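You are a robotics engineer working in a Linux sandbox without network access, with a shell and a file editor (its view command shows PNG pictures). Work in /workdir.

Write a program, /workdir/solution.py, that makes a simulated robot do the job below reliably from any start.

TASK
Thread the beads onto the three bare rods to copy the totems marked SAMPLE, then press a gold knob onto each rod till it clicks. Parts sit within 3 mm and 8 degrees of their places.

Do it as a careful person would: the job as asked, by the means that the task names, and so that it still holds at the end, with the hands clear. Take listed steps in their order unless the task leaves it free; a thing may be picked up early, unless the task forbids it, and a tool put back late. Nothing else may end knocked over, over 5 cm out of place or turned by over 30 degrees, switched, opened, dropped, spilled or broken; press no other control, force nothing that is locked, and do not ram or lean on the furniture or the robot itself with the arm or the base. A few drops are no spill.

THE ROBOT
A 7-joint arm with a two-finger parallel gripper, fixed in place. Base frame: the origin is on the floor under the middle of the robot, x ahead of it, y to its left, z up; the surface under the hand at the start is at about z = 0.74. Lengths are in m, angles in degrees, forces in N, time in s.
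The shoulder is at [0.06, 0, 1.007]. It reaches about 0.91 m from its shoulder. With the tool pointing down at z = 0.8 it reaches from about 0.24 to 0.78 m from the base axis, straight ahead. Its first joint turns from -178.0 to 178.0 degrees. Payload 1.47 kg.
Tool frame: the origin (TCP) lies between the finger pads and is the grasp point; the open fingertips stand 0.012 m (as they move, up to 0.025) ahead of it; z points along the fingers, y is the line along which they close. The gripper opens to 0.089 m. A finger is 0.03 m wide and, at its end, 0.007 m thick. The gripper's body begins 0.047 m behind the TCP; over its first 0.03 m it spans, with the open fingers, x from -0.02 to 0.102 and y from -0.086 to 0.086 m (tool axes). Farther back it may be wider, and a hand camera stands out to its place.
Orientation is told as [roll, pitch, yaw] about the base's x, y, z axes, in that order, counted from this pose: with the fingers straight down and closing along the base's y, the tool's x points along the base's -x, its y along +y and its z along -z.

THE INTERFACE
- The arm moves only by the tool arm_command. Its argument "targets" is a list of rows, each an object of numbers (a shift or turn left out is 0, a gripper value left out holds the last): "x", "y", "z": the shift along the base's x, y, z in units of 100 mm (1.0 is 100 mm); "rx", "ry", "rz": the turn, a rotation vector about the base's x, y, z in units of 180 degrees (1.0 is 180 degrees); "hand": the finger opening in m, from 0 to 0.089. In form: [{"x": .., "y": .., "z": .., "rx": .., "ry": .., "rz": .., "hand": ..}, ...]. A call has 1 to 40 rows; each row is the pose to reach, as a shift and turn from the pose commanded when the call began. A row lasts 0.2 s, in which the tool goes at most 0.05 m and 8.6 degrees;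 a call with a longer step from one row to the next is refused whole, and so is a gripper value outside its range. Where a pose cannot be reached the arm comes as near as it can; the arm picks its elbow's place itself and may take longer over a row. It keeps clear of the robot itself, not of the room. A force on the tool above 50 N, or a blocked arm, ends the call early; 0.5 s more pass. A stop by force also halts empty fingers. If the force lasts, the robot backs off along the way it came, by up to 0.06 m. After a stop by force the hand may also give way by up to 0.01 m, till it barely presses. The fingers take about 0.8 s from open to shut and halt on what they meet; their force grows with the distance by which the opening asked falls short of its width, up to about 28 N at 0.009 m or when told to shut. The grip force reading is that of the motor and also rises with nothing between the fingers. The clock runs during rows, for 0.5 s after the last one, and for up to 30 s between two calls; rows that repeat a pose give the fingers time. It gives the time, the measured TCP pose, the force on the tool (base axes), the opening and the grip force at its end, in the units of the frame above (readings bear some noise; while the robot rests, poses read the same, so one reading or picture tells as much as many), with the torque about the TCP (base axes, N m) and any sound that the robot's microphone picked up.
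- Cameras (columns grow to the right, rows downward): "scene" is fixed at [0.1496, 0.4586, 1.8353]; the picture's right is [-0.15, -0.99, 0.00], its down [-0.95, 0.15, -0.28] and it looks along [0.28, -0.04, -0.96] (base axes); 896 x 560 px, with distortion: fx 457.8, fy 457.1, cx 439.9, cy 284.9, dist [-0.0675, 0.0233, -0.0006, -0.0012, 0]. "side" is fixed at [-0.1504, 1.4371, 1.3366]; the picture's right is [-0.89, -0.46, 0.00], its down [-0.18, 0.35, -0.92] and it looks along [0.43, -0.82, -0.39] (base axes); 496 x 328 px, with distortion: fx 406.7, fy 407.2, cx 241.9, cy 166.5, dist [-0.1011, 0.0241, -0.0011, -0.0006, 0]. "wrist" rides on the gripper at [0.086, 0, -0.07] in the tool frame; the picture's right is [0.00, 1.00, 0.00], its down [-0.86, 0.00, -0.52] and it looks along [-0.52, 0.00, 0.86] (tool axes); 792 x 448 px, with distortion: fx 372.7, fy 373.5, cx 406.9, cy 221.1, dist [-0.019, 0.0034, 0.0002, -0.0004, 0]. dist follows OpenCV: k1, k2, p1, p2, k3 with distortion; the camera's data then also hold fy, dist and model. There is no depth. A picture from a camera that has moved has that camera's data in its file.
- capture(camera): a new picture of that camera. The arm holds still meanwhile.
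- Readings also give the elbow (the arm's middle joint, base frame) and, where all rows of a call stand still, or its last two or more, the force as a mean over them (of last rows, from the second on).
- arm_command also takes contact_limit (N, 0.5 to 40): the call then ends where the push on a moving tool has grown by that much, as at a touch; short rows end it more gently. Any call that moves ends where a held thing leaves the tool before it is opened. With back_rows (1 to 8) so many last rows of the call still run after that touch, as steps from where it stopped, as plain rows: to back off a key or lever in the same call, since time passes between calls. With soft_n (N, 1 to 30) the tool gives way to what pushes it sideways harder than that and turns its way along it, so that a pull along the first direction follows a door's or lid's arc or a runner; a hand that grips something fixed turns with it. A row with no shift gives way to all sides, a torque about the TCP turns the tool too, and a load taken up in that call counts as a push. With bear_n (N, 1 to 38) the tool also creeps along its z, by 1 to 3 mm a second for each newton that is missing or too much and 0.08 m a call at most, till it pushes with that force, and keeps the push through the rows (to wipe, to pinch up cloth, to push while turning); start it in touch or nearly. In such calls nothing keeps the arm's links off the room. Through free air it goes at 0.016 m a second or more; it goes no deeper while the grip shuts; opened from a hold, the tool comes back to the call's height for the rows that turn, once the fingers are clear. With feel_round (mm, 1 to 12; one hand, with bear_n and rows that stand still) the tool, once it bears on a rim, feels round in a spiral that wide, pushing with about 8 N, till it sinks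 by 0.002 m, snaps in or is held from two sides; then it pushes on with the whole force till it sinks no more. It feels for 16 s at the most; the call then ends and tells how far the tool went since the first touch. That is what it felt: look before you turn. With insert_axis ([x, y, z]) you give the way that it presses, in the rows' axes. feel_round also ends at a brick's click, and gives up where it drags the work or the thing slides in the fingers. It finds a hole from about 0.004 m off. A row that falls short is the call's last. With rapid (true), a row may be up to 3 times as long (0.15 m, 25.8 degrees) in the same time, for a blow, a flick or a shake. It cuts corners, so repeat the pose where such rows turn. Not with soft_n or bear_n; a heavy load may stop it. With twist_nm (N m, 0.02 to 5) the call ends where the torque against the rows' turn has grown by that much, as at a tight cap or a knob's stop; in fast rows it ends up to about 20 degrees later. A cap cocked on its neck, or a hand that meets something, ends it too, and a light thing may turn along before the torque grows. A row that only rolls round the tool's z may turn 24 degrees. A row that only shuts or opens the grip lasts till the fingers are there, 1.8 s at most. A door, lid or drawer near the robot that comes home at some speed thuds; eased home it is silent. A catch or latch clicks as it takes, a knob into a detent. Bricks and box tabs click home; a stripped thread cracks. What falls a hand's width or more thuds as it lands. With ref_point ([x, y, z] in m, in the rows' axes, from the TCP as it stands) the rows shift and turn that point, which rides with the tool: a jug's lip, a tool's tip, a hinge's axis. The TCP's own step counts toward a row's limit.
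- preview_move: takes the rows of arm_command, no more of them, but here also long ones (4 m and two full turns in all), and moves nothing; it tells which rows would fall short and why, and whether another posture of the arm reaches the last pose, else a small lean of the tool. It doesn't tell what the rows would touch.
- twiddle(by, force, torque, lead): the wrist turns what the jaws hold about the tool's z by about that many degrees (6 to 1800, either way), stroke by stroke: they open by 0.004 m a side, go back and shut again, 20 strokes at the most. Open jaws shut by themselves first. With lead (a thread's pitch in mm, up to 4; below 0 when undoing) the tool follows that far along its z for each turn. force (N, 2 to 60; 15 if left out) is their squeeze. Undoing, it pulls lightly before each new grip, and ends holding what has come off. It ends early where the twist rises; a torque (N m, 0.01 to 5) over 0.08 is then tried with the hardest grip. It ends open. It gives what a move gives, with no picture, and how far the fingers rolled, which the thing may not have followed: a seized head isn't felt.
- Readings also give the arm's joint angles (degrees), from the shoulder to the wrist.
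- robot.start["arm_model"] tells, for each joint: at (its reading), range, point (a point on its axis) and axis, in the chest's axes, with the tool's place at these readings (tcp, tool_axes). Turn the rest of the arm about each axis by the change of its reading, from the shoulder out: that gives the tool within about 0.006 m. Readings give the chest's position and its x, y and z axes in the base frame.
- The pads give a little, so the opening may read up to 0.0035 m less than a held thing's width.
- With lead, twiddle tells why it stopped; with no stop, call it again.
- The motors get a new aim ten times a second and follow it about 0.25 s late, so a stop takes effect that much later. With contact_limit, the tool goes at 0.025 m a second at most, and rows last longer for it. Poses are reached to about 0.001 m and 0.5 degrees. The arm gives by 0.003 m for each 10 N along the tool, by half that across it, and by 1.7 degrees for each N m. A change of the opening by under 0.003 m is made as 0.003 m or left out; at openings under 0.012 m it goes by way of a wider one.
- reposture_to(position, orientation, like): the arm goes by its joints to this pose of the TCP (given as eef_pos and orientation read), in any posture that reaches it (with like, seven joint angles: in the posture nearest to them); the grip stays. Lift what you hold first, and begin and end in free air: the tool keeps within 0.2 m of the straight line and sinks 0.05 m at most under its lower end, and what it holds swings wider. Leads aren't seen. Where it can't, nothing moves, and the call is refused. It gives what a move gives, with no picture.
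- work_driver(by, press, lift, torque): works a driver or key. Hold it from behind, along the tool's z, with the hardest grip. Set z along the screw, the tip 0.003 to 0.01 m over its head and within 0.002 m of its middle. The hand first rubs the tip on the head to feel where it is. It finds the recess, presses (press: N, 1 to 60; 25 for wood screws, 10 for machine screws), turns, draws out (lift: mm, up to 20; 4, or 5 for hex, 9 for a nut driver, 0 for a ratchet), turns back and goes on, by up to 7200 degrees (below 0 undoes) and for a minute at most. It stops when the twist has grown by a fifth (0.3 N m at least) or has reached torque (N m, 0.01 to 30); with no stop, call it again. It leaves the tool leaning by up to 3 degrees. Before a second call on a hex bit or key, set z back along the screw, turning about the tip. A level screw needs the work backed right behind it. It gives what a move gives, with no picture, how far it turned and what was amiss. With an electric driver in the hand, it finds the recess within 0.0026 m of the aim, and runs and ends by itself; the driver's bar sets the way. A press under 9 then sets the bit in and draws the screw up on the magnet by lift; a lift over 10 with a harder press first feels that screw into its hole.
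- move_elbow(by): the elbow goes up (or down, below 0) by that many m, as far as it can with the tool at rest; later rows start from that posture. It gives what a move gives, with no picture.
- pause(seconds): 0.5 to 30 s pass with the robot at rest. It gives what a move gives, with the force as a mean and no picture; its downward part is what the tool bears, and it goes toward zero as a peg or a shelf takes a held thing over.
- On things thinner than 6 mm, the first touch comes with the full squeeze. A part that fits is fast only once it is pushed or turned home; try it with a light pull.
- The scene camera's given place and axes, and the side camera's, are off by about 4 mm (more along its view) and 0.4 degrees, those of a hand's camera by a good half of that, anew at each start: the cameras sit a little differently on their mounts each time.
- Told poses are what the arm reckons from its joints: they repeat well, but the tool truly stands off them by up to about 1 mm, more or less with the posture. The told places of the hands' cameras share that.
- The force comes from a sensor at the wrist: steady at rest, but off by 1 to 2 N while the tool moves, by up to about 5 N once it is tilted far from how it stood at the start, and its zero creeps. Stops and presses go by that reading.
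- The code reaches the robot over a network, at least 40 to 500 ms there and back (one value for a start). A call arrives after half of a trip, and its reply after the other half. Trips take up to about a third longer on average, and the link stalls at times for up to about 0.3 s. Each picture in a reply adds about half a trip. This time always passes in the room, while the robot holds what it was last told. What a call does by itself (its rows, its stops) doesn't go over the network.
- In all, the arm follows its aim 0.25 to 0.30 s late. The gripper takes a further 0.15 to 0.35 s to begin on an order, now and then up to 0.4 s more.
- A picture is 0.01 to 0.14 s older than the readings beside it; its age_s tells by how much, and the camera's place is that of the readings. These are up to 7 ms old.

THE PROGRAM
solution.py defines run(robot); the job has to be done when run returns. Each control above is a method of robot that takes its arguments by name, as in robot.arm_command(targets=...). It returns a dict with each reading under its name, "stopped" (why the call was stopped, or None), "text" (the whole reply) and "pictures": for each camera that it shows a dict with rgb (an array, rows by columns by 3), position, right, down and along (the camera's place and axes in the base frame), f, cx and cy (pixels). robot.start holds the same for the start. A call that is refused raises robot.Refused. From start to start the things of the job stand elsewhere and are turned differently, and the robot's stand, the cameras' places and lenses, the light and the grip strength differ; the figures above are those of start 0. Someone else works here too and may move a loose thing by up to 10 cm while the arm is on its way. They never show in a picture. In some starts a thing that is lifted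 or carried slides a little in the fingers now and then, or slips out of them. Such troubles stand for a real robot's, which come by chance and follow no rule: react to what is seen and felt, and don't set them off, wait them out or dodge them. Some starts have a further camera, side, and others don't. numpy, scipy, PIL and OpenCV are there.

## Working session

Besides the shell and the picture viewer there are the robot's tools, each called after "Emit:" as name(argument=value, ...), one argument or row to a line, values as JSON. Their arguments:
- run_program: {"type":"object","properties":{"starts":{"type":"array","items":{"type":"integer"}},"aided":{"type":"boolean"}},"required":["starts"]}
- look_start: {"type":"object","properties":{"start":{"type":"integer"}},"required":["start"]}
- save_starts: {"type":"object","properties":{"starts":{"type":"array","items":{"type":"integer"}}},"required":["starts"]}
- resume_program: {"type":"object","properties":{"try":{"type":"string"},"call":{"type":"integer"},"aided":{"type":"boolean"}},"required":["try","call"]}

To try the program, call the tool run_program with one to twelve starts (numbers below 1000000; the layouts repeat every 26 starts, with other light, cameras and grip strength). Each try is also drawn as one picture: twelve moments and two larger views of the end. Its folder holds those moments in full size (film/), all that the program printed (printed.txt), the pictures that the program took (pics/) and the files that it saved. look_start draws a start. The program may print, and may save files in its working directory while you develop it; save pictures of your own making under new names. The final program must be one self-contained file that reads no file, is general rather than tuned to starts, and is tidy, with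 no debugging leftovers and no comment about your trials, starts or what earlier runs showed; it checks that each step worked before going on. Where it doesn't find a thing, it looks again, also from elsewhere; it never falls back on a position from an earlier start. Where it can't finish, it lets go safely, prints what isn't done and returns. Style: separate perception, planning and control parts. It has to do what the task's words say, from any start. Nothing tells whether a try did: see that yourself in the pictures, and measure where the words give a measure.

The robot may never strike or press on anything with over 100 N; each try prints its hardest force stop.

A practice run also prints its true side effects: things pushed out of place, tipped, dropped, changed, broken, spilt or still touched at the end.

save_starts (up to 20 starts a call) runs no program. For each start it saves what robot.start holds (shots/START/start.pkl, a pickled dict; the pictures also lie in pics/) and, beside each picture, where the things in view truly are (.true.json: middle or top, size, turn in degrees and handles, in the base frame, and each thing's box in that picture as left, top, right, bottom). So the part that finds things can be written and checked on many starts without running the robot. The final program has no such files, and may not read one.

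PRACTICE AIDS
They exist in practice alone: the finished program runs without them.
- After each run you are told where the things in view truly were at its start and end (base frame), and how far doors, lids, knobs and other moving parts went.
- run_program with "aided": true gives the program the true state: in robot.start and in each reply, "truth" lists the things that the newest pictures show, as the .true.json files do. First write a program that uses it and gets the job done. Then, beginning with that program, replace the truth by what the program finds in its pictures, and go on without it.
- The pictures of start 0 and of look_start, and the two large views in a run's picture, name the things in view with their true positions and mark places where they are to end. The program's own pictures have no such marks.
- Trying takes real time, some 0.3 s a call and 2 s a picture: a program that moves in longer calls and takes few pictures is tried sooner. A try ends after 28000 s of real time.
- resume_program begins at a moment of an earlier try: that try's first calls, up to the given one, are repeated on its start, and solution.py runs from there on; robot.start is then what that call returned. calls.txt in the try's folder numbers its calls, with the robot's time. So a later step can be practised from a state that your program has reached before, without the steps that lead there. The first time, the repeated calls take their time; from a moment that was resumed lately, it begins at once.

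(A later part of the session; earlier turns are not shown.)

Emit:
run_program(
  starts=[86,100,81,56],
  aided=true,
)

```text
start 86: the program ran to its end; ended at 883 s after 551 calls; force stops 0; side effects: none; picture: runs/018_start86/film.png
truly, at the start (base frame, m): totem base middle [0.737, 0.215, 0.829], turned -136.0 degrees; green bell bead middle [0.318, 0.656, 0.752], turned -6.0 degrees; white ball bead middle [0.75, 0.059, 0.756], turned -64.0 degrees; pink disc bead middle [0.645, 0.055, 0.746], turned -40.0 degrees; yellow barrel bead middle [0.37, 0.096, 0.754], turned 112.0 degrees; blue diamond bead middle [0.519, 0.109, 0.752], turned 150.0 degrees; blue bell bead middle [0.422, 0.33, 0.752], turned 129.0 degrees; yellow disc bead middle [0.442, 0.054, 0.746], turned 21.0 degrees; red ball bead middle [0.173, 0.669, 0.756], turned -149.0 degrees; white disc bead middle [0.116, 0.472, 0.746], turned 118.0 degrees; green barrel bead middle [0.17, 0.308, 0.754], turned -126.0 degrees; pink diamond bead middle [0.569, 0.377, 0.752], turned -84.0 degrees; blue disc bead middle [0.431, 0.173, 0.746], turned -78.0 degrees; orange bell bead middle [0.337, 0.35, 0.752], turned -140.0 degrees; blue barrel bead middle [0.387, 0.575, 0.754], turned -176.0 degrees; white diamond bead middle [0.452, 0.478, 0.752], turned -47.0 degrees
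truly, at the end (base frame, m): totem base middle [0.737, 0.215, 0.829], turned -136.0 degrees; green bell bead middle [0.675, 0.155, 0.772], turned -65.0 degrees; white ball bead middle [0.675, 0.155, 0.8], turned -71.0 degrees; pink disc bead middle [0.675, 0.156, 0.822], turned -59.0 degrees; yellow barrel bead middle [0.675, 0.156, 0.842], turned 103.0 degrees; blue diamond bead middle [0.675, 0.156, 0.868], turned 156.0 degrees; blue bell bead middle [0.737, 0.215, 0.772], turned 53.0 degrees; yellow disc bead middle [0.737, 0.215, 0.79], turned -37.0 degrees; red ball bead middle [0.737, 0.214, 0.812], turned 141.0 degrees; white disc bead middle [0.736, 0.214, 0.834], turned -15.0 degrees; green barrel bead middle [0.737, 0.215, 0.854], turned 107.0 degrees; pink diamond bead middle [0.737, 0.215, 0.88], turned -106.0 degrees; blue disc bead middle [0.737, 0.215, 0.898], turned -148.0 degrees; orange bell bead middle [0.798, 0.273, 0.772], turned 142.0 degrees; blue barrel bead middle [0.799, 0.273, 0.798], turned 118.0 degrees; white diamond bead middle [0.798, 0.273, 0.824], turned -125.0 degrees
Not done: right totem: the knob did not click

start 100: the program ran to its end; ended at 988 s after 529 calls; force stops 0; side effects: none; picture: runs/018_start100/film.png
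truly, at the start (base frame, m): totem base middle [0.732, -0.118, 0.829], turned -3.0 degrees; green bell bead middle [0.496, -0.074, 0.752], turned 6.0 degrees; white ball bead middle [0.805, -0.285, 0.756], turned 20.0 degrees; pink disc bead middle [0.347, -0.337, 0.746], turned 91.0 degrees; yellow barrel bead middle [0.583, -0.032, 0.754], turned 116.0 degrees; blue diamond bead middle [0.373, -0.079, 0.752], turned 14.0 degrees; blue bell bead middle [0.596, 0.037, 0.752], turned 34.0 degrees; yellow disc bead middle [0.564, -0.469, 0.746], turned -56.0 degrees; red ball bead middle [0.65, 0.205, 0.756], turned -58.0 degrees; white disc bead middle [0.372, 0.122, 0.746], turned -22.0 degrees; green barrel bead middle [0.501, 0.378, 0.754], turned 24.0 degrees; pink diamond bead middle [0.688, -0.439, 0.752], turned 152.0 degrees; blue disc bead middle [0.603, -0.37, 0.746], turned -45.0 degrees; orange bell bead middle [0.485, -0.297, 0.752], turned 20.0 degrees; blue barrel bead middle [0.675, 0.113, 0.754], turned 51.0 degrees; white diamond bead middle [0.501, -0.14, 0.752], turned 3.0 degrees
truly, at the end (base frame, m): totem base middle [0.732, -0.118, 0.829], turned -3.0 degrees; green bell bead middle [0.817, -0.121, 0.772], turned -90.0 degrees; white ball bead middle [0.817, -0.122, 0.8], turned 30.0 degrees; pink disc bead middle [0.817, -0.122, 0.822], turned -171.0 degrees; yellow barrel bead middle [0.817, -0.121, 0.842], turned 169.0 degrees; blue diamond bead middle [0.817, -0.122, 0.868], turned 76.0 degrees; blue bell bead middle [0.732, -0.117, 0.772], turned 31.0 degrees; yellow disc bead middle [0.732, -0.117, 0.79], turned -25.0 degrees; red ball bead middle [0.732, -0.118, 0.812], turned -91.0 degrees; white disc bead middle [0.733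, -0.118, 0.834], turned 22.0 degrees; green barrel bead middle [0.732, -0.117, 0.854], turned -23.0 degrees; pink diamond bead middle [0.733, -0.118, 0.88], turned 179.0 degrees; blue disc bead middle [0.732, -0.117, 0.898], turned -21.0 degrees; orange bell bead middle [0.648, -0.113, 0.772], turned 19.0 degrees; blue barrel bead middle [0.647, -0.113, 0.798], turned 20.0 degrees; white diamond bead middle [0.648, -0.113, 0.824], turned -21.0 degrees
All three totems are built and their knobs have clicked.

start 81: the program ran to its end; ended at 4 s after 4 calls; force stops 0; side effects: none; picture: runs/018_start81/film.png
truly, at the start (base frame, m): totem base middle [0.386, 0.49, 0.829], turned -137.0 degrees; green bell bead middle [0.091, 0.449, 0.752], turned -16.0 degrees; white ball bead middle [0.583, 0.492, 0.756], turned -46.0 degrees; pink disc bead middle [0.421, 0.387, 0.746], turned -165.0 degrees; yellow barrel bead middle [0.305, 0.571, 0.754], turned 19.0 degrees; blue diamond bead middle [0.348, 0.311, 0.752], turned -138.0 degrees; blue bell bead middle [0.194, 0.607, 0.752], turned 26.0 degrees; yellow disc bead middle [0.549, 0.33, 0.746], turned 180.0 degrees; red ball bead middle [0.014, 0.699, 0.756], turned -170.0 degrees; white disc bead middle [-0.047, 0.764, 0.746], turned -28.0 degrees; green barrel bead middle [-0.113, 0.593, 0.754], turned -4.0 degrees; pink diamond bead middle [0.4, 0.658, 0.752], turned -128.0 degrees; blue disc bead middle [0.276, 0.282, 0.746], turned -39.0 degrees; orange bell bead middle [0.21, 0.493, 0.752], turned -16.0 degrees; blue barrel bead middle [0.073, 0.624, 0.754], turned 61.0 degrees; white diamond bead middle [0.199, 0.377, 0.752], turned -160.0 degrees
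truly, at the end (base frame, m): totem base middle [0.386, 0.49, 0.829], turned -137.0 degrees; green bell bead middle [0.091, 0.449, 0.752], turned -16.0 degrees; white ball bead middle [0.583, 0.492, 0.756], turned -46.0 degrees; pink disc bead middle [0.421, 0.387, 0.746], turned -165.0 degrees; yellow barrel bead middle [0.305, 0.571, 0.754], turned 19.0 degrees; blue diamond bead middle [0.348, 0.311, 0.752], turned -138.0 degrees; blue bell bead middle [0.194, 0.607, 0.752], turned 26.0 degrees; yellow disc bead middle [0.549, 0.33, 0.746], turned 180.0 degrees; red ball bead middle [0.014, 0.699, 0.756], turned -170.0 degrees; white disc bead middle [-0.047, 0.764, 0.746], turned -28.0 degrees; green barrel bead middle [-0.113, 0.593, 0.754], turned -4.0 degrees; pink diamond bead middle [0.4, 0.658, 0.752], turned -128.0 degrees; blue disc bead middle [0.276, 0.282, 0.746], turned -39.0 degrees; orange bell bead middle [0.21, 0.493, 0.752], turned -16.0 degrees; blue barrel bead middle [0.073, 0.624, 0.754], turned 61.0 degrees; white diamond bead middle [0.199, 0.377, 0.752], turned -160.0 degrees
Not done: any totem: it found no way there; nothing moved

start 56: the program ran to its end; ended at 957 s after 507 calls; force stops 0; side effects: none; picture: runs/018_start56/film.png
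truly, at the start (base frame, m): totem base middle [0.475, 0.042, 0.829], turned -89.0 degrees; green bell bead middle [0.592, 0.146, 0.752], turned -135.0 degrees; white ball bead middle [0.576, -0.244, 0.756], turned 146.0 degrees; pink disc bead middle [0.35, -0.168, 0.746], turned -100.0 degrees; yellow barrel bead middle [0.393, 0.127, 0.754], turned -19.0 degrees; blue diamond bead middle [0.601, -0.073, 0.752], turned -5.0 degrees; blue bell bead middle [0.355, 0.319, 0.752], turned 104.0 degrees; yellow disc bead middle [0.523, -0.135, 0.746], turned -117.0 degrees; red ball bead middle [0.465, 0.208, 0.756], turned -108.0 degrees; white disc bead middle [0.746, 0.081, 0.746], turned 113.0 degrees; green barrel bead middle [0.559, 0.242, 0.754], turned -160.0 degrees; pink diamond bead middle [0.587, 0.042, 0.752], turned -116.0 degrees; blue disc bead middle [0.707, -0.048, 0.746], turned 103.0 degrees; orange bell bead middle [0.364, -0.088, 0.752], turned -80.0 degrees; blue barrel bead middle [0.444, 0.321, 0.754], turned -105.0 degrees; white diamond bead middle [0.307, 0.066, 0.752], turned 86.0 degrees
truly, at the end (base frame, m): totem base middle [0.474, 0.042, 0.829], turned -89.0 degrees; green bell bead middle [0.473, 0.127, 0.772], turned -111.0 degrees; white ball bead middle [0.473, 0.127, 0.8], turned -163.0 degrees; pink disc bead middle [0.473, 0.127, 0.822], turned -40.0 degrees; yellow barrel bead middle [0.473, 0.127, 0.842], turned -141.0 degrees; blue diamond bead middle [0.473, 0.128, 0.868], turned 20.0 degrees; blue bell bead middle [0.475, 0.042, 0.772], turned 62.0 degrees; yellow disc bead middle [0.474, 0.042, 0.79], turned -69.0 degrees; red ball bead middle [0.474, 0.042, 0.812], turned 178.0 degrees; white disc bead middle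 [0.474, 0.042, 0.834], turned 107.0 degrees; green barrel bead middle [0.474, 0.042, 0.854], turned 175.0 degrees; pink diamond bead middle [0.474, 0.042, 0.88], turned -116.0 degrees; blue disc bead middle [0.474, 0.042, 0.898], turned 112.0 degrees; orange bell bead middle [0.475, -0.042, 0.772], turned -97.0 degrees; blue barrel bead middle [0.475, -0.043, 0.798], turned -156.0 degrees; white diamond bead middle [0.475, -0.043, 0.824], turned 36.0 degrees
All three totems are built and their knobs have clicked.
```

```bash
cd /workdir; python3 tmp/e.py 018
```

```text
== 018_start100
^^ sample ok grbel(t25)<c44p14 free -1.4>[c51p14 STOP 54.5] whbal(t25).<c77p19 on 0.36 0.88> pidis(t25). yebar(t25). bldia(t25). blbel(t10).
 c159p34 HEARD thud yedis(t10). rebal(t10)<c193p42 free 1.8>. whdis(t10)<c214p46 fit 1.05 off 3.6 9><c216p47 fit 0.97 off 2.2 1>[c224p47 STOP 18.8] grbar(t10){5:-0.2,-0.2 3N}. pidia(t15)<c261p55 fit 0.80 off 4.3 11><c264p56 fit 0.66 off 0.4 2>{5:-1.1,0.4 3N}[5,0] bldis(t10)<c286p60 fit 0.95 off 4.1 8><c288p61 fit 0.99 off 0.5 1>. orbel.
 c318p65 HEARD thud blbar(t15){6:-0.6,0.1 4N}. whdia. grdis. yebal{6:-0.1,-0.6 2N}. gokno(t54){5:-0.6,-0.1 1N} press0.0 20 snap pressed-0.4 0.4 -2.5 0.1 0.4 15 gokno(t48){4:0.8,0.3 1N} press0.0 4.0 snap pressed-0.1 0.4 -2.6 -2.4 0.4 16 gokno(t10) put gokno(t48)^ press0.0 0.0 snap pressed0.2 0.3 -2.4 -1.8 0.1 17
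== 018_start56
^ sample ok grbel{5:0.9,0.0 0N}. whbal{4:0.6,0.1 1N}.<c72p18 on 0.34 0.88> pidis. yebar{4:1.3,-0.1 1N}. bldia. orbel^. blbar. whdia. grdis. yebal[c240p49 STOP 23.7] blbel.
 c263p53 HEARD thud yedis. rebal. whdis{4:0.3,-0.8 1N}. grbar. pidia{5:-0.6,0.3 4N}. bldis. gokno(t48){6:1.4,0.5 3N} press0.0 0.0 snap pressed-0.2 -0.4 -2.5 -3.6 -0.5 16 gokno(t48){5:1.4,0.3 2N} press0.0 0.0 snap pressed0.1 0.1 -2.2 -0.1 -0.4 16 gokno put^ gokno(t42){4:0.9,0.8 2N} press0.0 0.0 snap pressed0.3 0.3 -2.1 -0.5 0.4 15
== 018_start81

 c2p-1 GIVEN UP all it found no way there; nothing moved
== 018_start86
^^<c30p10 base 2.4 -4.4 m0.34> sample ok orbel(t30){4:0.8,-0.3 0N}.
 c52p14 HEARD thud blbar(t25). whdia(t25){5:0.8,-0.1 1N}. grdis(t30). yebal(t30){4:1.3,0.1 0N}. blbel(t15).
 c159p34 HEARD thud yedis(t15)<c172p38 fit 0.88 off 3.0 7><c174p39 fit 0.90 off 0.7 0>{4:0.7,0.4 0N}[3,1] rebal(t15)<c195p43 free 2.3>. whdis(t15)<c216p47 fit 0.86 off 2.3 7><c218p48 fit 0.78 off 0.3 0>{4:1.1,0.1 2N}. grbar(t15){4:0.7,0.2 1N}. pidia(t15)<c260p56 fit 0.74 off 3.1 9>[4,0] bldis(t15)<c283p61 fit 0.88 off 2.4 6><c285p62 fit 0.95 off 0.1 1>[2,0] grbel(t15){5:1.6,0.6 2N}. whbal. pidis. yebar. bldia. gokno(t48)
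 c412p85 HEARD thud
 c412p85 TROUBLE stopped in row 23: the held thing left the tool; the commanded pose is now the measured one
 c412p85 LOST [0.4095 0.3852 0.9903] press0.0 24 NOTOUCH press0.0 24 NOTOUCH press0.0 24 NOTOUCH
 c435p89 GIVEN UP 2 the knob did not click gokno(t48){6:0.9,-0.7 4N} press0.0 8.0 snap pressed-0.2 -0.4 -2.4 -0.9 -0.4 17 gokno put gokno(t42)
 c495p98 TROUBLE stopped in row 4: the held thing left the tool; the commanded pose is now the measured one
 c495p98 LOST [0.455 0.3882 0.8304] gokno(t48)
 c506p100 HEARD thud
 c506p100 TROUBLE stopped in row 9: the held thing left the tool; the commanded pose is now the measured one
 c506p100 LOST [0.4818 0.275 0.9895]<c511p101 on 0.00 1.73> gokno(t48)^<c523p104 free -1.5><c523p104 fit 0.17 off 4.7 11>{5:0.8,-0.4 2N} press0.0 0.0 snap pressed0.1 -0.2 -2.5 -2.0 -0.8 18
```

```bash
cd /workdir && wc -l src/*.py && cat build.sh && cat src/00_head.py src/10_things.py src/20_views.py
```

```text
  151 src/00_head.py
  194 src/10_things.py
  236 src/20_views.py
  174 src/22_finding.py
  104 src/24_sample.py
  131 src/26_scene.py
  144 src/30_planning.py
  209 src/32_grasps.py
  134 src/40_control.py
  389 src/50_job.py
 1866 total
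#!/bin/bash
cd /workdir; cat src/*.py dev/state.py dev/rec.py > solution.py; python3 -m py_compile solution.py; wc -l solution.py
"""Copies the sample totems: threads the beads onto the rods and presses the knobs on.

Lengths are in m, angles in degrees and places in the robot's base frame, unless noted.
"""
import copy
from collections import Counter
from contextlib import suppress
from dataclasses import dataclass, field, replace
from functools import partial

import cv2
import numpy as np
from scipy.linalg import block_diag
from scipy.ndimage import gaussian_filter1d
from scipy.spatial.transform import Rotation

# ======================================================================================
# Geometry
# ======================================================================================

UP = np.array([0.0, 0.0, 1.0])
TABLE_Z = 0.74
SHOULDER = np.array([0.06, 0.0, 1.007])
FULL_OPENING = 0.089
CAMERA_SEAT = np.array([0.086, 0.0, -0.07])  # in the tool frame


class Trouble(Exception):
    """A step did not work out."""


class BadGrip(Trouble):
    """The held part has to be grasped anew."""


class Hopeless(Trouble):
    """Trying again won't help."""


def unit(v):
    return v / np.linalg.norm(v, axis=-1, keepdims=True)


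def wrap(angle):
    return (angle + 180.0) % 360.0 - 180.0


def sind(angle):
    return np.sin(np.radians(angle))


def cosd(angle):
    return np.cos(np.radians(angle))


def level(heading):
    """The level unit vector with this heading."""
    return np.array([cosd(heading), sind(heading), 0.0])


def heading_of(v):
    return float(np.degrees(np.arctan2(v[1], v[0])))


def angle_between(a, b):
    return float(np.degrees(np.arccos(np.clip(unit(a) @ unit(b), -1.0, 1.0))))


def azimuth(p):
    return heading_of(p - SHOULDER)


def radius(p):
    return float(np.hypot(*(p - SHOULDER)[:2]))


def around_shoulder(r, heading, z):
    return np.r_[(SHOULDER + r * level(heading))[:2], z]


def at_height(p, z):
    return np.array([p[0], p[1], z])


def turned(rotation_vector):
    return cv2.Rodrigues(np.asarray(rotation_vector, float))[0]


def rotation_between(axes, other_axes):
    return Rotation.from_matrix(other_axes @ axes.T).as_rotvec()


def box_corners(low, high):
    return np.array([[x, y, z] for x in (low[0], high[0]) for y in (low[1], high[1])
                     for z in (low[2], high[2])])


@dataclass(frozen=True, eq=False)
class Pose:
    """A pose of the tool.

    The camera side of the hand heads `turn` degrees to the left of straight outward.
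    A positive `tilt` raises the camera and points the fingers that way; `roll` leans
    the hand about its heading.
    """
    p: np.ndarray
    turn: float = 0.0
    tilt: float = 0.0
    roll: float = 0.0

    @classmethod
    def headed(cls, p, heading, tilt=0.0, roll=0.0):
        return cls(p, wrap(heading - azimuth(p)), tilt, roll)

    @classmethod
    def from_axes(cls, p, axes, near_turn):
        heading, tilt, roll = Rotation.from_matrix(axes * [1, -1, -1]).as_euler("ZXY", degrees=True)[[0, 2, 1]]
        return cls(p, near_turn + wrap(heading - azimuth(p) - near_turn), -tilt, roll)

    @property
    def heading(self):
        return azimuth(self.p) + self.turn

    @property
    def axes(self):
        return (turned(UP * np.radians(self.heading)) @ turned([np.radians(self.roll), 0, 0])
                @ turned([0, -np.radians(self.tilt), 0])) * [1, -1, -1]

    def moved_to(self, p):
        """The same orientation at another place."""
        return replace(self, p=p, turn=self.turn + wrap(azimuth(self.p) - azimuth(p)))

    def shifted(self, by):
        return self.moved_to(self.p + by)

    def blend(self, other, share):
        """A pose on the way to another, swinging round the shoulder."""
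        a, b = (np.array([radius(q.p), azimuth(q.p), q.p[2], q.turn, q.tilt, q.roll]) for q in (self, other))
        mix = a + (b - a) * share
        return Pose(around_shoulder(*mix[:3]), *mix[3:])

    def span(self, other):
        """The length and the angle of the way to another pose."""
        arc = np.radians(azimuth(other.p) - azimuth(self.p)) * max(radius(self.p), radius(other.p))
        length = np.linalg.norm([radius(other.p) - radius(self.p), arc, other.p[2] - self.p[2]])
        angle = np.hypot(other.heading - self.heading, other.tilt - self.tilt) + abs(other.roll - self.roll)
        return length, angle


def tool_axes(reading):
    return Rotation.from_euler("xyz", reading["orientation"], degrees=True).as_matrix() * [-1, 1, -1]


# ======================================================================================
# The shapes of the things and of the hand
# ======================================================================================

TABLE_HALF = np.array([0.6, 0.35])
ROD_RADIUS, ROD_SPACING, ROD_SPARE = 0.004, 0.085, 0.014
PLATE_HALF = np.array([0.125, 0.04])
PLATE_TOP, PLATE_BEVEL = TABLE_Z + 0.02, 0.001
SAMPLE_TOP = TABLE_Z + 0.11
SAMPLE_HALF = np.array([0.135, 0.05])
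BORE_RADIUS, BORE_CHAMFER = 0.0045, 0.0012
KNOB_DROOP, SOCKET_DEPTH = 9.0, 0.0113  # the rod's way into a knob before the catch
GLOSS_INSET = 0.5  # pixels by which the outline of a glossy, round thing seems to lie inside the true one


def circle(r, z, count=48):
    angles = np.linspace(0, 2 * np.pi, count, endpoint=False)
    return np.c_[r * np.cos(angles), r * np.sin(angles), np.full(count, z)]


class Shape:
    """A turned shape: its profile (radius, height), the height of its waist and half its band's width, in mm."""

    def __init__(self, name, waist, profile, band=0.0):
        self.name, self.waist, self.band = name, waist / 1000, band / 1000
        self.profile = np.array(profile) / 1000
        self.radius, self.height = self.profile.max(axis=0)
        self.reversible = abs(2 * self.waist - self.height) < 1e-4
        self.cloud = np.concatenate([circle(r, z) for r, z in self.profile])


DISC = Shape("disc", 6, [(12, 0), (24.7, 1.8), (26, 4.8), (26, 7.2), (24.7, 10.2), (12, 12)], band=4.2)
BALL = Shape("ball", 16, [(np.sqrt(19.5 ** 2 - (z - 16) ** 2), z) for z in (0, 2, 5, 8.5, 12, 16, 20, 23.5, 27, 30, 32)])
BARREL = Shape("barrel", 14, [(12.3, 0), (14.4, 7), (15, 14), (14.4, 21), (12.3, 28)])
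DIAMOND = Shape("diamond", 12, [(9.5, 0), (22.5, 7.7), (22.5, 16.3), (9.5, 24)], band=4.3)
BELL = Shape("bell", 5, [(23.3, 0), (24, 3), (24, 6.5), (22.6, 10), (20.7, 14), (18, 18), (14, 21), (10, 24)])
KNOB = Shape("knob", 12, [(9, 0), (11.9, 3), (12.3, 12), (11.7, 17), (10.1, 20), (8.1, 23), (5.9, 26), (3, 29), (1, 31)])
BEAD_SHAPES = (DISC, BALL, BARREL, DIAMOND, BELL)
GOLD_KNOB = ("gold", KNOB)


def height_of(stack):
    return sum(shape.height for _, shape in stack)


def name_of(kind):
    return f"{kind[0]} {kind[1].name}"


@dataclass(eq=False)
class Part:
    """A bead or a knob: the middle of its waist, and its axis from foot to head."""
    colour: str
    shape: Shape
    centre: np.ndarray
    axis: np.ndarray = field(default_factory=UP.copy)

    @property
    def kind(self):
        return self.colour, self.shape

    @property
    def foot(self):
        return self.centre - self.axis * self.shape.waist

    @property
    def upright(self):
        return self.axis[2] > 0.985

    def held_by(self, tcp, axes):
        """This part in the frame of a tool."""
        return replace(self, centre=(self.centre - tcp) @ axes, axis=self.axis @ axes)

    def carried_to(self, tcp, axes):
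        """This part, given in the tool frame, in the base frame."""
        return replace(self, centre=axes @ self.centre + tcp, axis=axes @ self.axis)

    def place(self, points):
        """Points of the shape's own frame in the base frame."""
        side = unit(np.cross(self.axis, UP if abs(self.axis[2]) < 0.9 else [1.0, 0.0, 0.0]))
        return points @ np.array([side, np.cross(self.axis, side), self.axis]) + self.foot

    @property
    def cloud(self):
        return self.place(self.shape.cloud)

    def nudge(self, shift, turn):
        self.centre, self.axis = self.centre + shift, turned(turn) @ self.axis

    def contours(self, view, reach):
        """The outline, the crease where the band meets the near face, and in a fine search the bore's mouth."""
        shape, cloud = self.shape, self.cloud
        facing = unit(view.position - self.centre) @ self.axis
        points, pixels, normals = view.outline(cloud)
        if shape.band and abs(facing) > 0.3:
            face = view.outline(cloud[np.sign(facing) * (shape.cloud[:, 2] - shape.waist) > 0.99 * shape.band])
            apart = np.linalg.norm(pixels[:, None] - face[1], axis=2).min(axis=1) > reach + 1.5
            found = [(*face, 0.0), (points[apart], pixels[apart], normals[apart], GLOSS_INSET)]
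        else:
            found = [(points, pixels, normals, GLOSS_INSET)]
        if reach <= 4 and view.scale(self.centre) > 600 and abs(facing) > 0.45 and shape is not KNOB:
            depth = shape.height - BORE_CHAMFER if facing > 0 else BORE_CHAMFER
            found.append((*view.outline(self.place(circle(BORE_RADIUS, depth)), step=1.5), 0.0))
        return found


@dataclass(eq=False)
class Plate:
    """A plate with three rods in a row: the middle of its top face, the row's heading, and what each rod carries."""
    centre: np.ndarray
    heading: float
    stacks: list = field(default_factory=lambda: [[], [], []])  # (colour, shape) from the bottom up
    rod_lengths: tuple = (0.0, 0.0, 0.0)  # zero while unknown

    def rod(self, index):
        return self.centre + (index - 1) * ROD_SPACING * level(self.heading)

    def tip(self, index):
        return self.rod(index) + UP * self.rod_lengths[index]

    def free_length(self, index):
        return self.rod_lengths[index] - height_of(self.stacks[index])

    def parts(self, index):
        stack = self.stacks[index]
        return [Part(colour, shape, self.rod(index) + UP * (height_of(stack[:i]) + shape.waist))
                for i, (colour, shape) in enumerate(stack)]

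    def place(self, points):
        return points @ np.array([level(self.heading), level(self.heading + 90), UP]) + self.centre

    @property
    def corners(self):
        return self.place(np.c_[np.array([[1, 1], [-1, 1], [-1, -1], [1, -1]]) * PLATE_HALF, np.full(4, -PLATE_BEVEL)])

    def nudge(self, shift, turn):
        self.centre, self.heading = self.centre + shift, self.heading + np.degrees(turn[2])

    def contours(self, view, reach):
        """The outlines of the beads and rods and the edges of the top face, as far as they aren't covered."""
        bodies = [(part.cloud, GLOSS_INSET) for index in range(3) for part in self.parts(index)]
        bodies += [(np.concatenate([circle(ROD_RADIUS, -z, 16) for z in np.linspace(0.001, self.free_length(index), 9)])
                    + self.tip(index), 0.0) for index in range(3) if self.free_length(index) > 0.005]
        bodies.sort(key=lambda body: -body[0][:, 2].mean())
        rim = np.concatenate([np.linspace(a, b, 12, endpoint=False) for a, b in zip(self.corners, np.roll(self.corners, -1, 0))])
        found, covered = [], np.zeros(view.size[::-1], np.uint8)
        for cloud, inset in bodies + [(rim, 0.0)]:
            points, pixels, normals = view.outline(cloud, step=4.0)
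            bare = view.lookup(covered | view.near_paint if cloud is rim else covered, pixels) == 0
            found.append((points[bare], pixels[bare], normals[bare], inset))
            cv2.fillConvexPoly(covered, np.int32(pixels + 3 * normals), 1)
        return found


@dataclass(eq=False)
class Table:
    """The table top: its middle, and the heading of its long side, with the wall on the left of that."""
    centre: np.ndarray
    heading: float

    def margin(self, points):
        """How far points lie inside the edges."""
        along = np.abs((points - self.centre) @ level(self.heading))
        return np.minimum(TABLE_HALF[0] - along, TABLE_HALF[1] - np.abs(TABLE_HALF[1] - self.from_wall(points)))

    def from_wall(self, points):
        return TABLE_HALF[1] - (points - self.centre) @ level(self.heading + 90)


def fingertip(opening):
    """How far the fingertips stand ahead of the TCP; they swing on links as they shut."""
    return np.sqrt(0.055 ** 2 - (opening / 2 - 0.0089) ** 2) - 0.03


def finger_boxes(opening):
    """Boxes (low corner, high corner) in the tool frame that hold the fingers."""
    tip, half = fingertip(opening), opening / 2
    left = [((-0.0152, half, tip - 0.04), (0.0152, half + 0.0075, tip)),
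            ((-0.0152, half, tip - 0.04), (0.0152, half + 0.013, tip - 0.017)),
            ((-0.016, half - 0.002, tip - 0.06), (0.016, half + 0.022, tip - 0.04)),
            ((-0.018, 0.012, -0.06), (0.018, half + 0.042, tip - 0.055))]
    right = [((x0, -y1, z0), (x1, -y0, z1)) for (x0, y0, z0), (x1, y1, z1) in left]
    return np.array(left + right)


def hand_boxes(opening):
    """The same for the whole hand: fingers, palm, camera, body and flange."""
    wide = max(0.06, opening / 2 + 0.042)
    return np.concatenate([finger_boxes(opening), [((-0.021, -wide, -0.077), (0.021, wide, -0.047)),
                                                   ((0.0, -0.022, -0.1), (0.108, 0.022, -0.047)),
                                                   ((-0.04, -0.062, -0.16), (0.04, 0.062, -0.077)),
                                                   ((-0.05, -0.05, -0.3), (0.05, 0.05, -0.16))]])


# ======================================================================================
# Perception: pictures, colours and edges
# ======================================================================================

UNSEEN, OTHER, TABLE, GREY, WHITE = range(5)
PAINTS = {"red": (-6, 14, 0.58), "orange": (14, 32, 0.62), "yellow": (32, 62, 0.58), "green": (80, 165, 0.25),
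          "blue": (-160, -110, 0.3), "pink": (-50, -6, 0.33)}  # least hue, most hue, least saturation
LABELS = {"white": WHITE} | {name: WHITE + 1 + i for i, name in enumerate(PAINTS)}
GOLDEN = [LABELS["yellow"], LABELS["orange"]]
LABEL_COUNT = WHITE + 1 + len(PAINTS)
TABLE_TINT = np.float32([1.0, 0.815, 0.65])  # the table's colour under a neutral light


class Calibration:
    """How far the seven joints and the camera's seat are off their told values, in units of what is likely."""
    JOINT_PLAY, SEAT_PLAY, AIM_PLAY = 0.0025, 0.003, 0.005  # rad, m, rad

    def __init__(self, arm_model):
        self.model = arm_model
        self.errors, self.certainty = np.zeros(13), np.eye(13)

    def effects(self, joint_angles, point, camera_axes=np.zeros((3, 3))):
        """The shift of a point of the hand, and the turn, that each error causes."""
        points, axes = np.array(self.model["point"]), np.array(self.model["axis"])
        points += SHOULDER - points[0]
        for j, change in enumerate(np.radians(np.subtract(joint_angles, self.model["at"]))):
            turn = turned(axes[j] * change).T
            points[j:], axes[j:] = (points[j:] - points[j]) @ turn + points[j], axes[j:] @ turn
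        seat = np.kron(np.diag([self.SEAT_PLAY, self.AIM_PLAY]), camera_axes)
        return np.r_[np.c_[np.cross(axes, point - points), axes] * self.JOINT_PLAY, seat].T


class View:
    """A picture of the wrist camera. Its place follows the calibration, also when that is bettered later."""

    def __init__(self, picture, calibration, joint_angles, tcp, axes, opening):
        self.rgb, self.calibration = picture["rgb"], calibration
        self.tcp, self.tool_axes = tcp, axes
        self.told_position = np.array(picture["position"], float)
        u, _, vt = np.linalg.svd(np.array([picture["right"], picture["down"], picture["along"]], float))
        self.told_axes = u @ vt
        self.effects = calibration.effects(joint_angles, self.told_position, self.told_axes)
        self.focal = np.array([picture["f"], picture.get("fy", picture["f"])])
        self.middle = np.array([picture["cx"], picture["cy"]])
        self.distortion = np.array(picture.get("dist", np.zeros(5)), float)
        self.size = np.array(self.rgb.shape[1::-1])
        self.tones = cv2.cvtColor(self.rgb.astype(np.float32), cv2.COLOR_RGB2YCrCb) * np.float32([0.5, 1, 1])
        self.hidden = self.mask([box_corners(*box) @ axes.T + tcp for box in finger_boxes(opening)], grow=4)
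        self.labels = self.near_paint = self.brightness = None

    @property
    def position(self):
        return self.told_position + self.effects[:3] @ self.calibration.errors

    @property
    def axes(self):
        return self.told_axes @ turned(self.effects[3:] @ self.calibration.errors).T

    def depth(self, points):
        return (points - self.position) @ self.axes[2]

    def scale(self, point):
        """Pixels per metre at a point."""
        return self.focal[0] / max(self.depth(point), 1e-3)

    def project(self, points):
        local = (points - self.position) @ self.axes.T
        x, y = (np.clip(local[..., i] / np.maximum(local[..., 2], 1e-3), -3, 3) for i in (0, 1))
        k1, k2, p1, p2, k3 = self.distortion
        rr = np.minimum(x * x + y * y, 3.0)
        gain = 1 + rr * (k1 + rr * (k2 + rr * k3))
        bent = [x * gain + 2 * p1 * x * y + p2 * (rr + 2 * x * x), y * gain + 2 * p2 * x * y + p1 * (rr + 2 * y * y)]
        return np.stack(bent, axis=-1) * self.focal + self.middle

    def on_level(self, pixel, z):
        """Where the ray of a pixel meets a level plane."""
        plain = ((np.asarray(pixel, float) - self.middle) / self.focal).reshape(1, 1, 2)
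        ray = np.r_[cv2.undistortPoints(plain, np.eye(3), self.distortion).ravel(), 1.0] @ self.axes
        return self.position + ray * (z - self.position[2]) / min(ray[2], -1e-3)

    def inside(self, pixels, border=0):
        return np.all((pixels >= border) & (pixels <= self.size - 1 - border), axis=-1)

    def lookup(self, image, pixels):
        """An image's values at these pixels, and zero outside."""
        at = np.clip(np.rint(pixels), 0, self.size - 1).astype(int)
        return image[at[..., 1], at[..., 0]] * self.inside(pixels)

    def labels_at(self, points):
        return self.lookup(self.labels, self.project(points))

    def mask(self, clouds, grow=0):
        """The pixels covered by convex things."""
        image = np.zeros(self.size[::-1], np.uint8)
        for cloud in clouds:
            cv2.fillConvexPoly(image, cv2.convexHull(np.rint(self.project(cloud)).astype(np.int32)), 1)
        return grown(image, grow)

    def without(self, clouds):
        """The same view with these things blanked out."""
        rest, blank = copy.copy(self), self.mask(clouds, grow=3)
        rest.hidden, rest.labels = self.hidden | blank, np.where(blank, UNSEEN, self.labels)
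        return rest

    def shares(self, cloud):
        """For each label, its share of a thing's visible pixels; all zero if little of the thing can be seen."""
        counts = np.bincount(self.labels[self.mask([cloud])], minlength=LABEL_COUNT)
        counts[UNSEEN] = 0
        whole = cv2.contourArea(cv2.convexHull(np.float32(self.project(cloud))))
        return counts / max(counts.sum(), 1) * (self.depth(cloud).min() > 0.02 and counts.sum() > 0.4 * whole)

    def showing(self, patch):
        """The same view with nothing in it but a patch of pixels, with its bays and holes filled."""
        plain, filled = copy.copy(self), np.zeros(patch.shape, np.float32)
        if patch.any():
            cv2.fillConvexPoly(filled, cv2.convexHull(cv2.findNonZero(np.uint8(patch))), 30.0)
        plain.tones = cv2.GaussianBlur(filled, (0, 0), 1.0)[..., None].repeat(3, axis=2)
        return plain

    def outline(self, cloud, step=2.5):
        """Points along the outline of a convex thing, their pixels and the outward normals."""
        corners = self.project(cloud)
        order = cv2.convexHull(corners.astype(np.float32), returnPoints=False)[:, 0]
        order = np.r_[order, order[0]]
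        sides = np.diff(corners[order], axis=0)
        lengths = np.maximum(np.linalg.norm(sides, axis=1), 1e-9)
        ends = np.cumsum(lengths)
        along = np.linspace(0, ends[-1], int(np.clip(ends[-1] / step, 20, 400)), endpoint=False)
        i = np.searchsorted(ends, along, side="right")
        share = ((along - ends[i]) / lengths[i] + 1)[:, None]
        points = cloud[order[i]] * (1 - share) + cloud[order[i + 1]] * share
        return points, self.project(points), sides[i, ::-1] * [1, -1] / lengths[i, None]

    def edge_offsets(self, pixels, normals, reach):
        """How far along each normal the likeliest edge lies; NaN where there is none."""
        offsets = np.arange(-reach - 2, reach + 2.01, 0.5)
        profile = 0
        for aside in (-1, 0, 1):
            at = pixels[:, None] + aside * (normals[:, ::-1] * [1, -1])[:, None] + offsets[:, None] * normals[:, None]
            profile += cv2.remap(self.tones, at.astype(np.float32), None, cv2.INTER_CUBIC, borderMode=cv2.BORDER_REPLICATE)
        slope = np.linalg.norm(gaussian_filter1d(profile, 1.5, axis=1, order=1, mode="nearest"), axis=2) * 2 / 3
        inner = slope[:, 1:-1]
        peaks = (inner >= slope[:, :-2]) & (inner > slope[:, 2:]) & (np.abs(offsets[1:-1]) <= reach) & (inner > 1.2)
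        merit = peaks * inner * np.exp(-0.5 * (offsets[1:-1] / reach) ** 2)
        best, rows = merit.argmax(axis=1) + 1, np.arange(len(pixels))
        before, peak, after = (slope[rows, best + k] for k in (-1, 0, 1))
        found = offsets[best] + 0.25 * (before - after) / np.minimum(before - 2 * peak + after, -1e-6)
        return np.where(merit.max(axis=1) > 0, found, np.nan)

    def label_colours(self, table_rgb):
        """Sorts the pixels by colour, with the table as the reference for the light."""
        balanced = cv2.GaussianBlur(self.rgb.astype(np.float32), (0, 0), 0.8) * np.float32(TABLE_TINT / table_rgb)
        hue, saturation, value = cv2.split(cv2.cvtColor(balanced, cv2.COLOR_RGB2HSV))
        hue = wrap(hue)
        coarse = np.uint8(np.clip(cv2.resize(value, None, fx=0.125, fy=0.125, interpolation=cv2.INTER_AREA) * 100, 0, 255))
        surround = cv2.resize(cv2.medianBlur(coarse, 31), tuple(self.size)) / 100
        labels = np.full(value.shape, OTHER, np.uint8)
        labels[(np.abs(hue - 26) < 10) & (np.abs(saturation - 0.35) < 0.13) & (np.abs(value - 1) < 0.55)] = TABLE
        labels[(saturation < 0.18) & (value > 0.25) & (value < 1.1)] = GREY
        labels[(saturation < 0.3) & (value > 1.22 * np.maximum(surround, 0.9))] = WHITE
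        for name, (low, high, least) in PAINTS.items():
            labels[(hue >= low) & (hue < high) & (saturation > least) & (value > 0.16)] = LABELS[name]
        labels[self.hidden] = UNSEEN
        self.labels, self.brightness = labels, value
        self.near_paint = grown(cv2.morphologyEx(np.uint8(labels >= WHITE), cv2.MORPH_OPEN, np.ones((3, 3))), 5)


def grown(image, by):
    return cv2.dilate(np.uint8(image), cv2.getStructuringElement(cv2.MORPH_ELLIPSE, (2 * by + 1,) * 2)) > 0


def motions(*columns):
    """The ways in which a fit may move a thing, each as a likely (shift, turn) or just a shift."""
    return np.array([np.r_[np.ravel(column), np.zeros(3)][:6] for column in columns]).T


SLIDING = motions([0.02, 0, 0], [0, 0.02, 0])
SLIDING_AND_TURNING = motions([0.02, 0, 0], [0, 0.02, 0], [0, 0, 0, 0, 0, 0.5])


def measure_edges(view, thing, reach):
    """The visible contour points of a thing, their normals and the offsets of the edges from them."""
    found = []
    for points, pixels, normals, inset in thing.contours(view, reach):
        free = view.inside(pixels, border=3) & ~view.lookup(view.hidden, pixels)
        if free.any():
            offsets = view.edge_offsets(pixels[free] - inset * normals[free], normals[free], reach)
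            found.append((points[free], normals[free], offsets))
    return [np.concatenate(part) for part in zip(*found)] if found else (np.zeros((0, 3)), np.zeros((0, 2)), np.zeros(0))


def misfit(view, thing):
    """The mean distance between a thing's contours and the edges: 0 to 2, in pixels, less strict close up."""
    offsets = measure_edges(view, thing, 3)[2] / max(1.0, view.scale(thing.centre) / 1500)
    return float(np.mean(np.fmin(np.abs(offsets), 2.0))) if len(offsets) > 10 else 2.0


def fit_to_edges(sightings, freedom, reaches, calibration=None):
    """Moves things, and betters the calibration if given, till their contours lie on the edges in the pictures.

    `sightings` lists (view, thing), `freedom` maps each thing to its motions, and
    `reaches` tells for each round how many pixels away an edge is looked for.
    """
    slots, count = {}, 0
    for thing, ways in freedom.items():
        slots[thing], count = slice(count, count + ways.shape[1]), count + ways.shape[1]
    prior = block_diag(np.eye(count), calibration.certainty) if calibration else np.eye(count)
    moved = np.zeros(len(prior))
    for reach in reaches:
        slopes, gaps = [], []
        for view, thing in sightings:
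            points, normals, offsets = measure_edges(view, thing, reach)
            points, normals, offsets = (values[~np.isnan(offsets)] for values in (points, normals, offsets))
            local = (points - view.position) @ view.axes.T
            pull = normals * view.focal / local[:, 2:]
            pull = np.c_[pull, -(pull * local[:, :2]).sum(axis=1) / local[:, 2]] @ view.axes
            slope = np.zeros((len(points), len(moved)))
            slope[:, slots[thing]] = np.c_[pull, np.cross(points - thing.centre, pull)] @ freedom[thing]
            if calibration:
                slope[:, count:] = -np.c_[pull, np.cross(points - view.position, pull)] @ view.effects
            slopes.append(slope)
            gaps.append(offsets)
        slopes, gaps, step = np.concatenate(slopes), np.concatenate(gaps), np.zeros(len(moved))
        for tolerance in np.maximum(0.4, reach / np.array([1.5, 3.0, 5.0, 5.0])):
            weighted = slopes.T / (1 + ((gaps - slopes @ step) / tolerance) ** 2) / max(1.5, reach / 2) ** 2
            certainty = weighted @ slopes + prior
            step = np.linalg.solve(certainty, weighted @ gaps - prior @ moved)
        moved += step
        for thing, ways in freedom.items():
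            thing.nudge(*np.split(ways @ step[slots[thing]], 2))
        if calibration:
            calibration.errors += step[count:]
    if calibration:
        calibration.certainty = np.linalg.inv(np.linalg.inv(certainty)[count:, count:])
```

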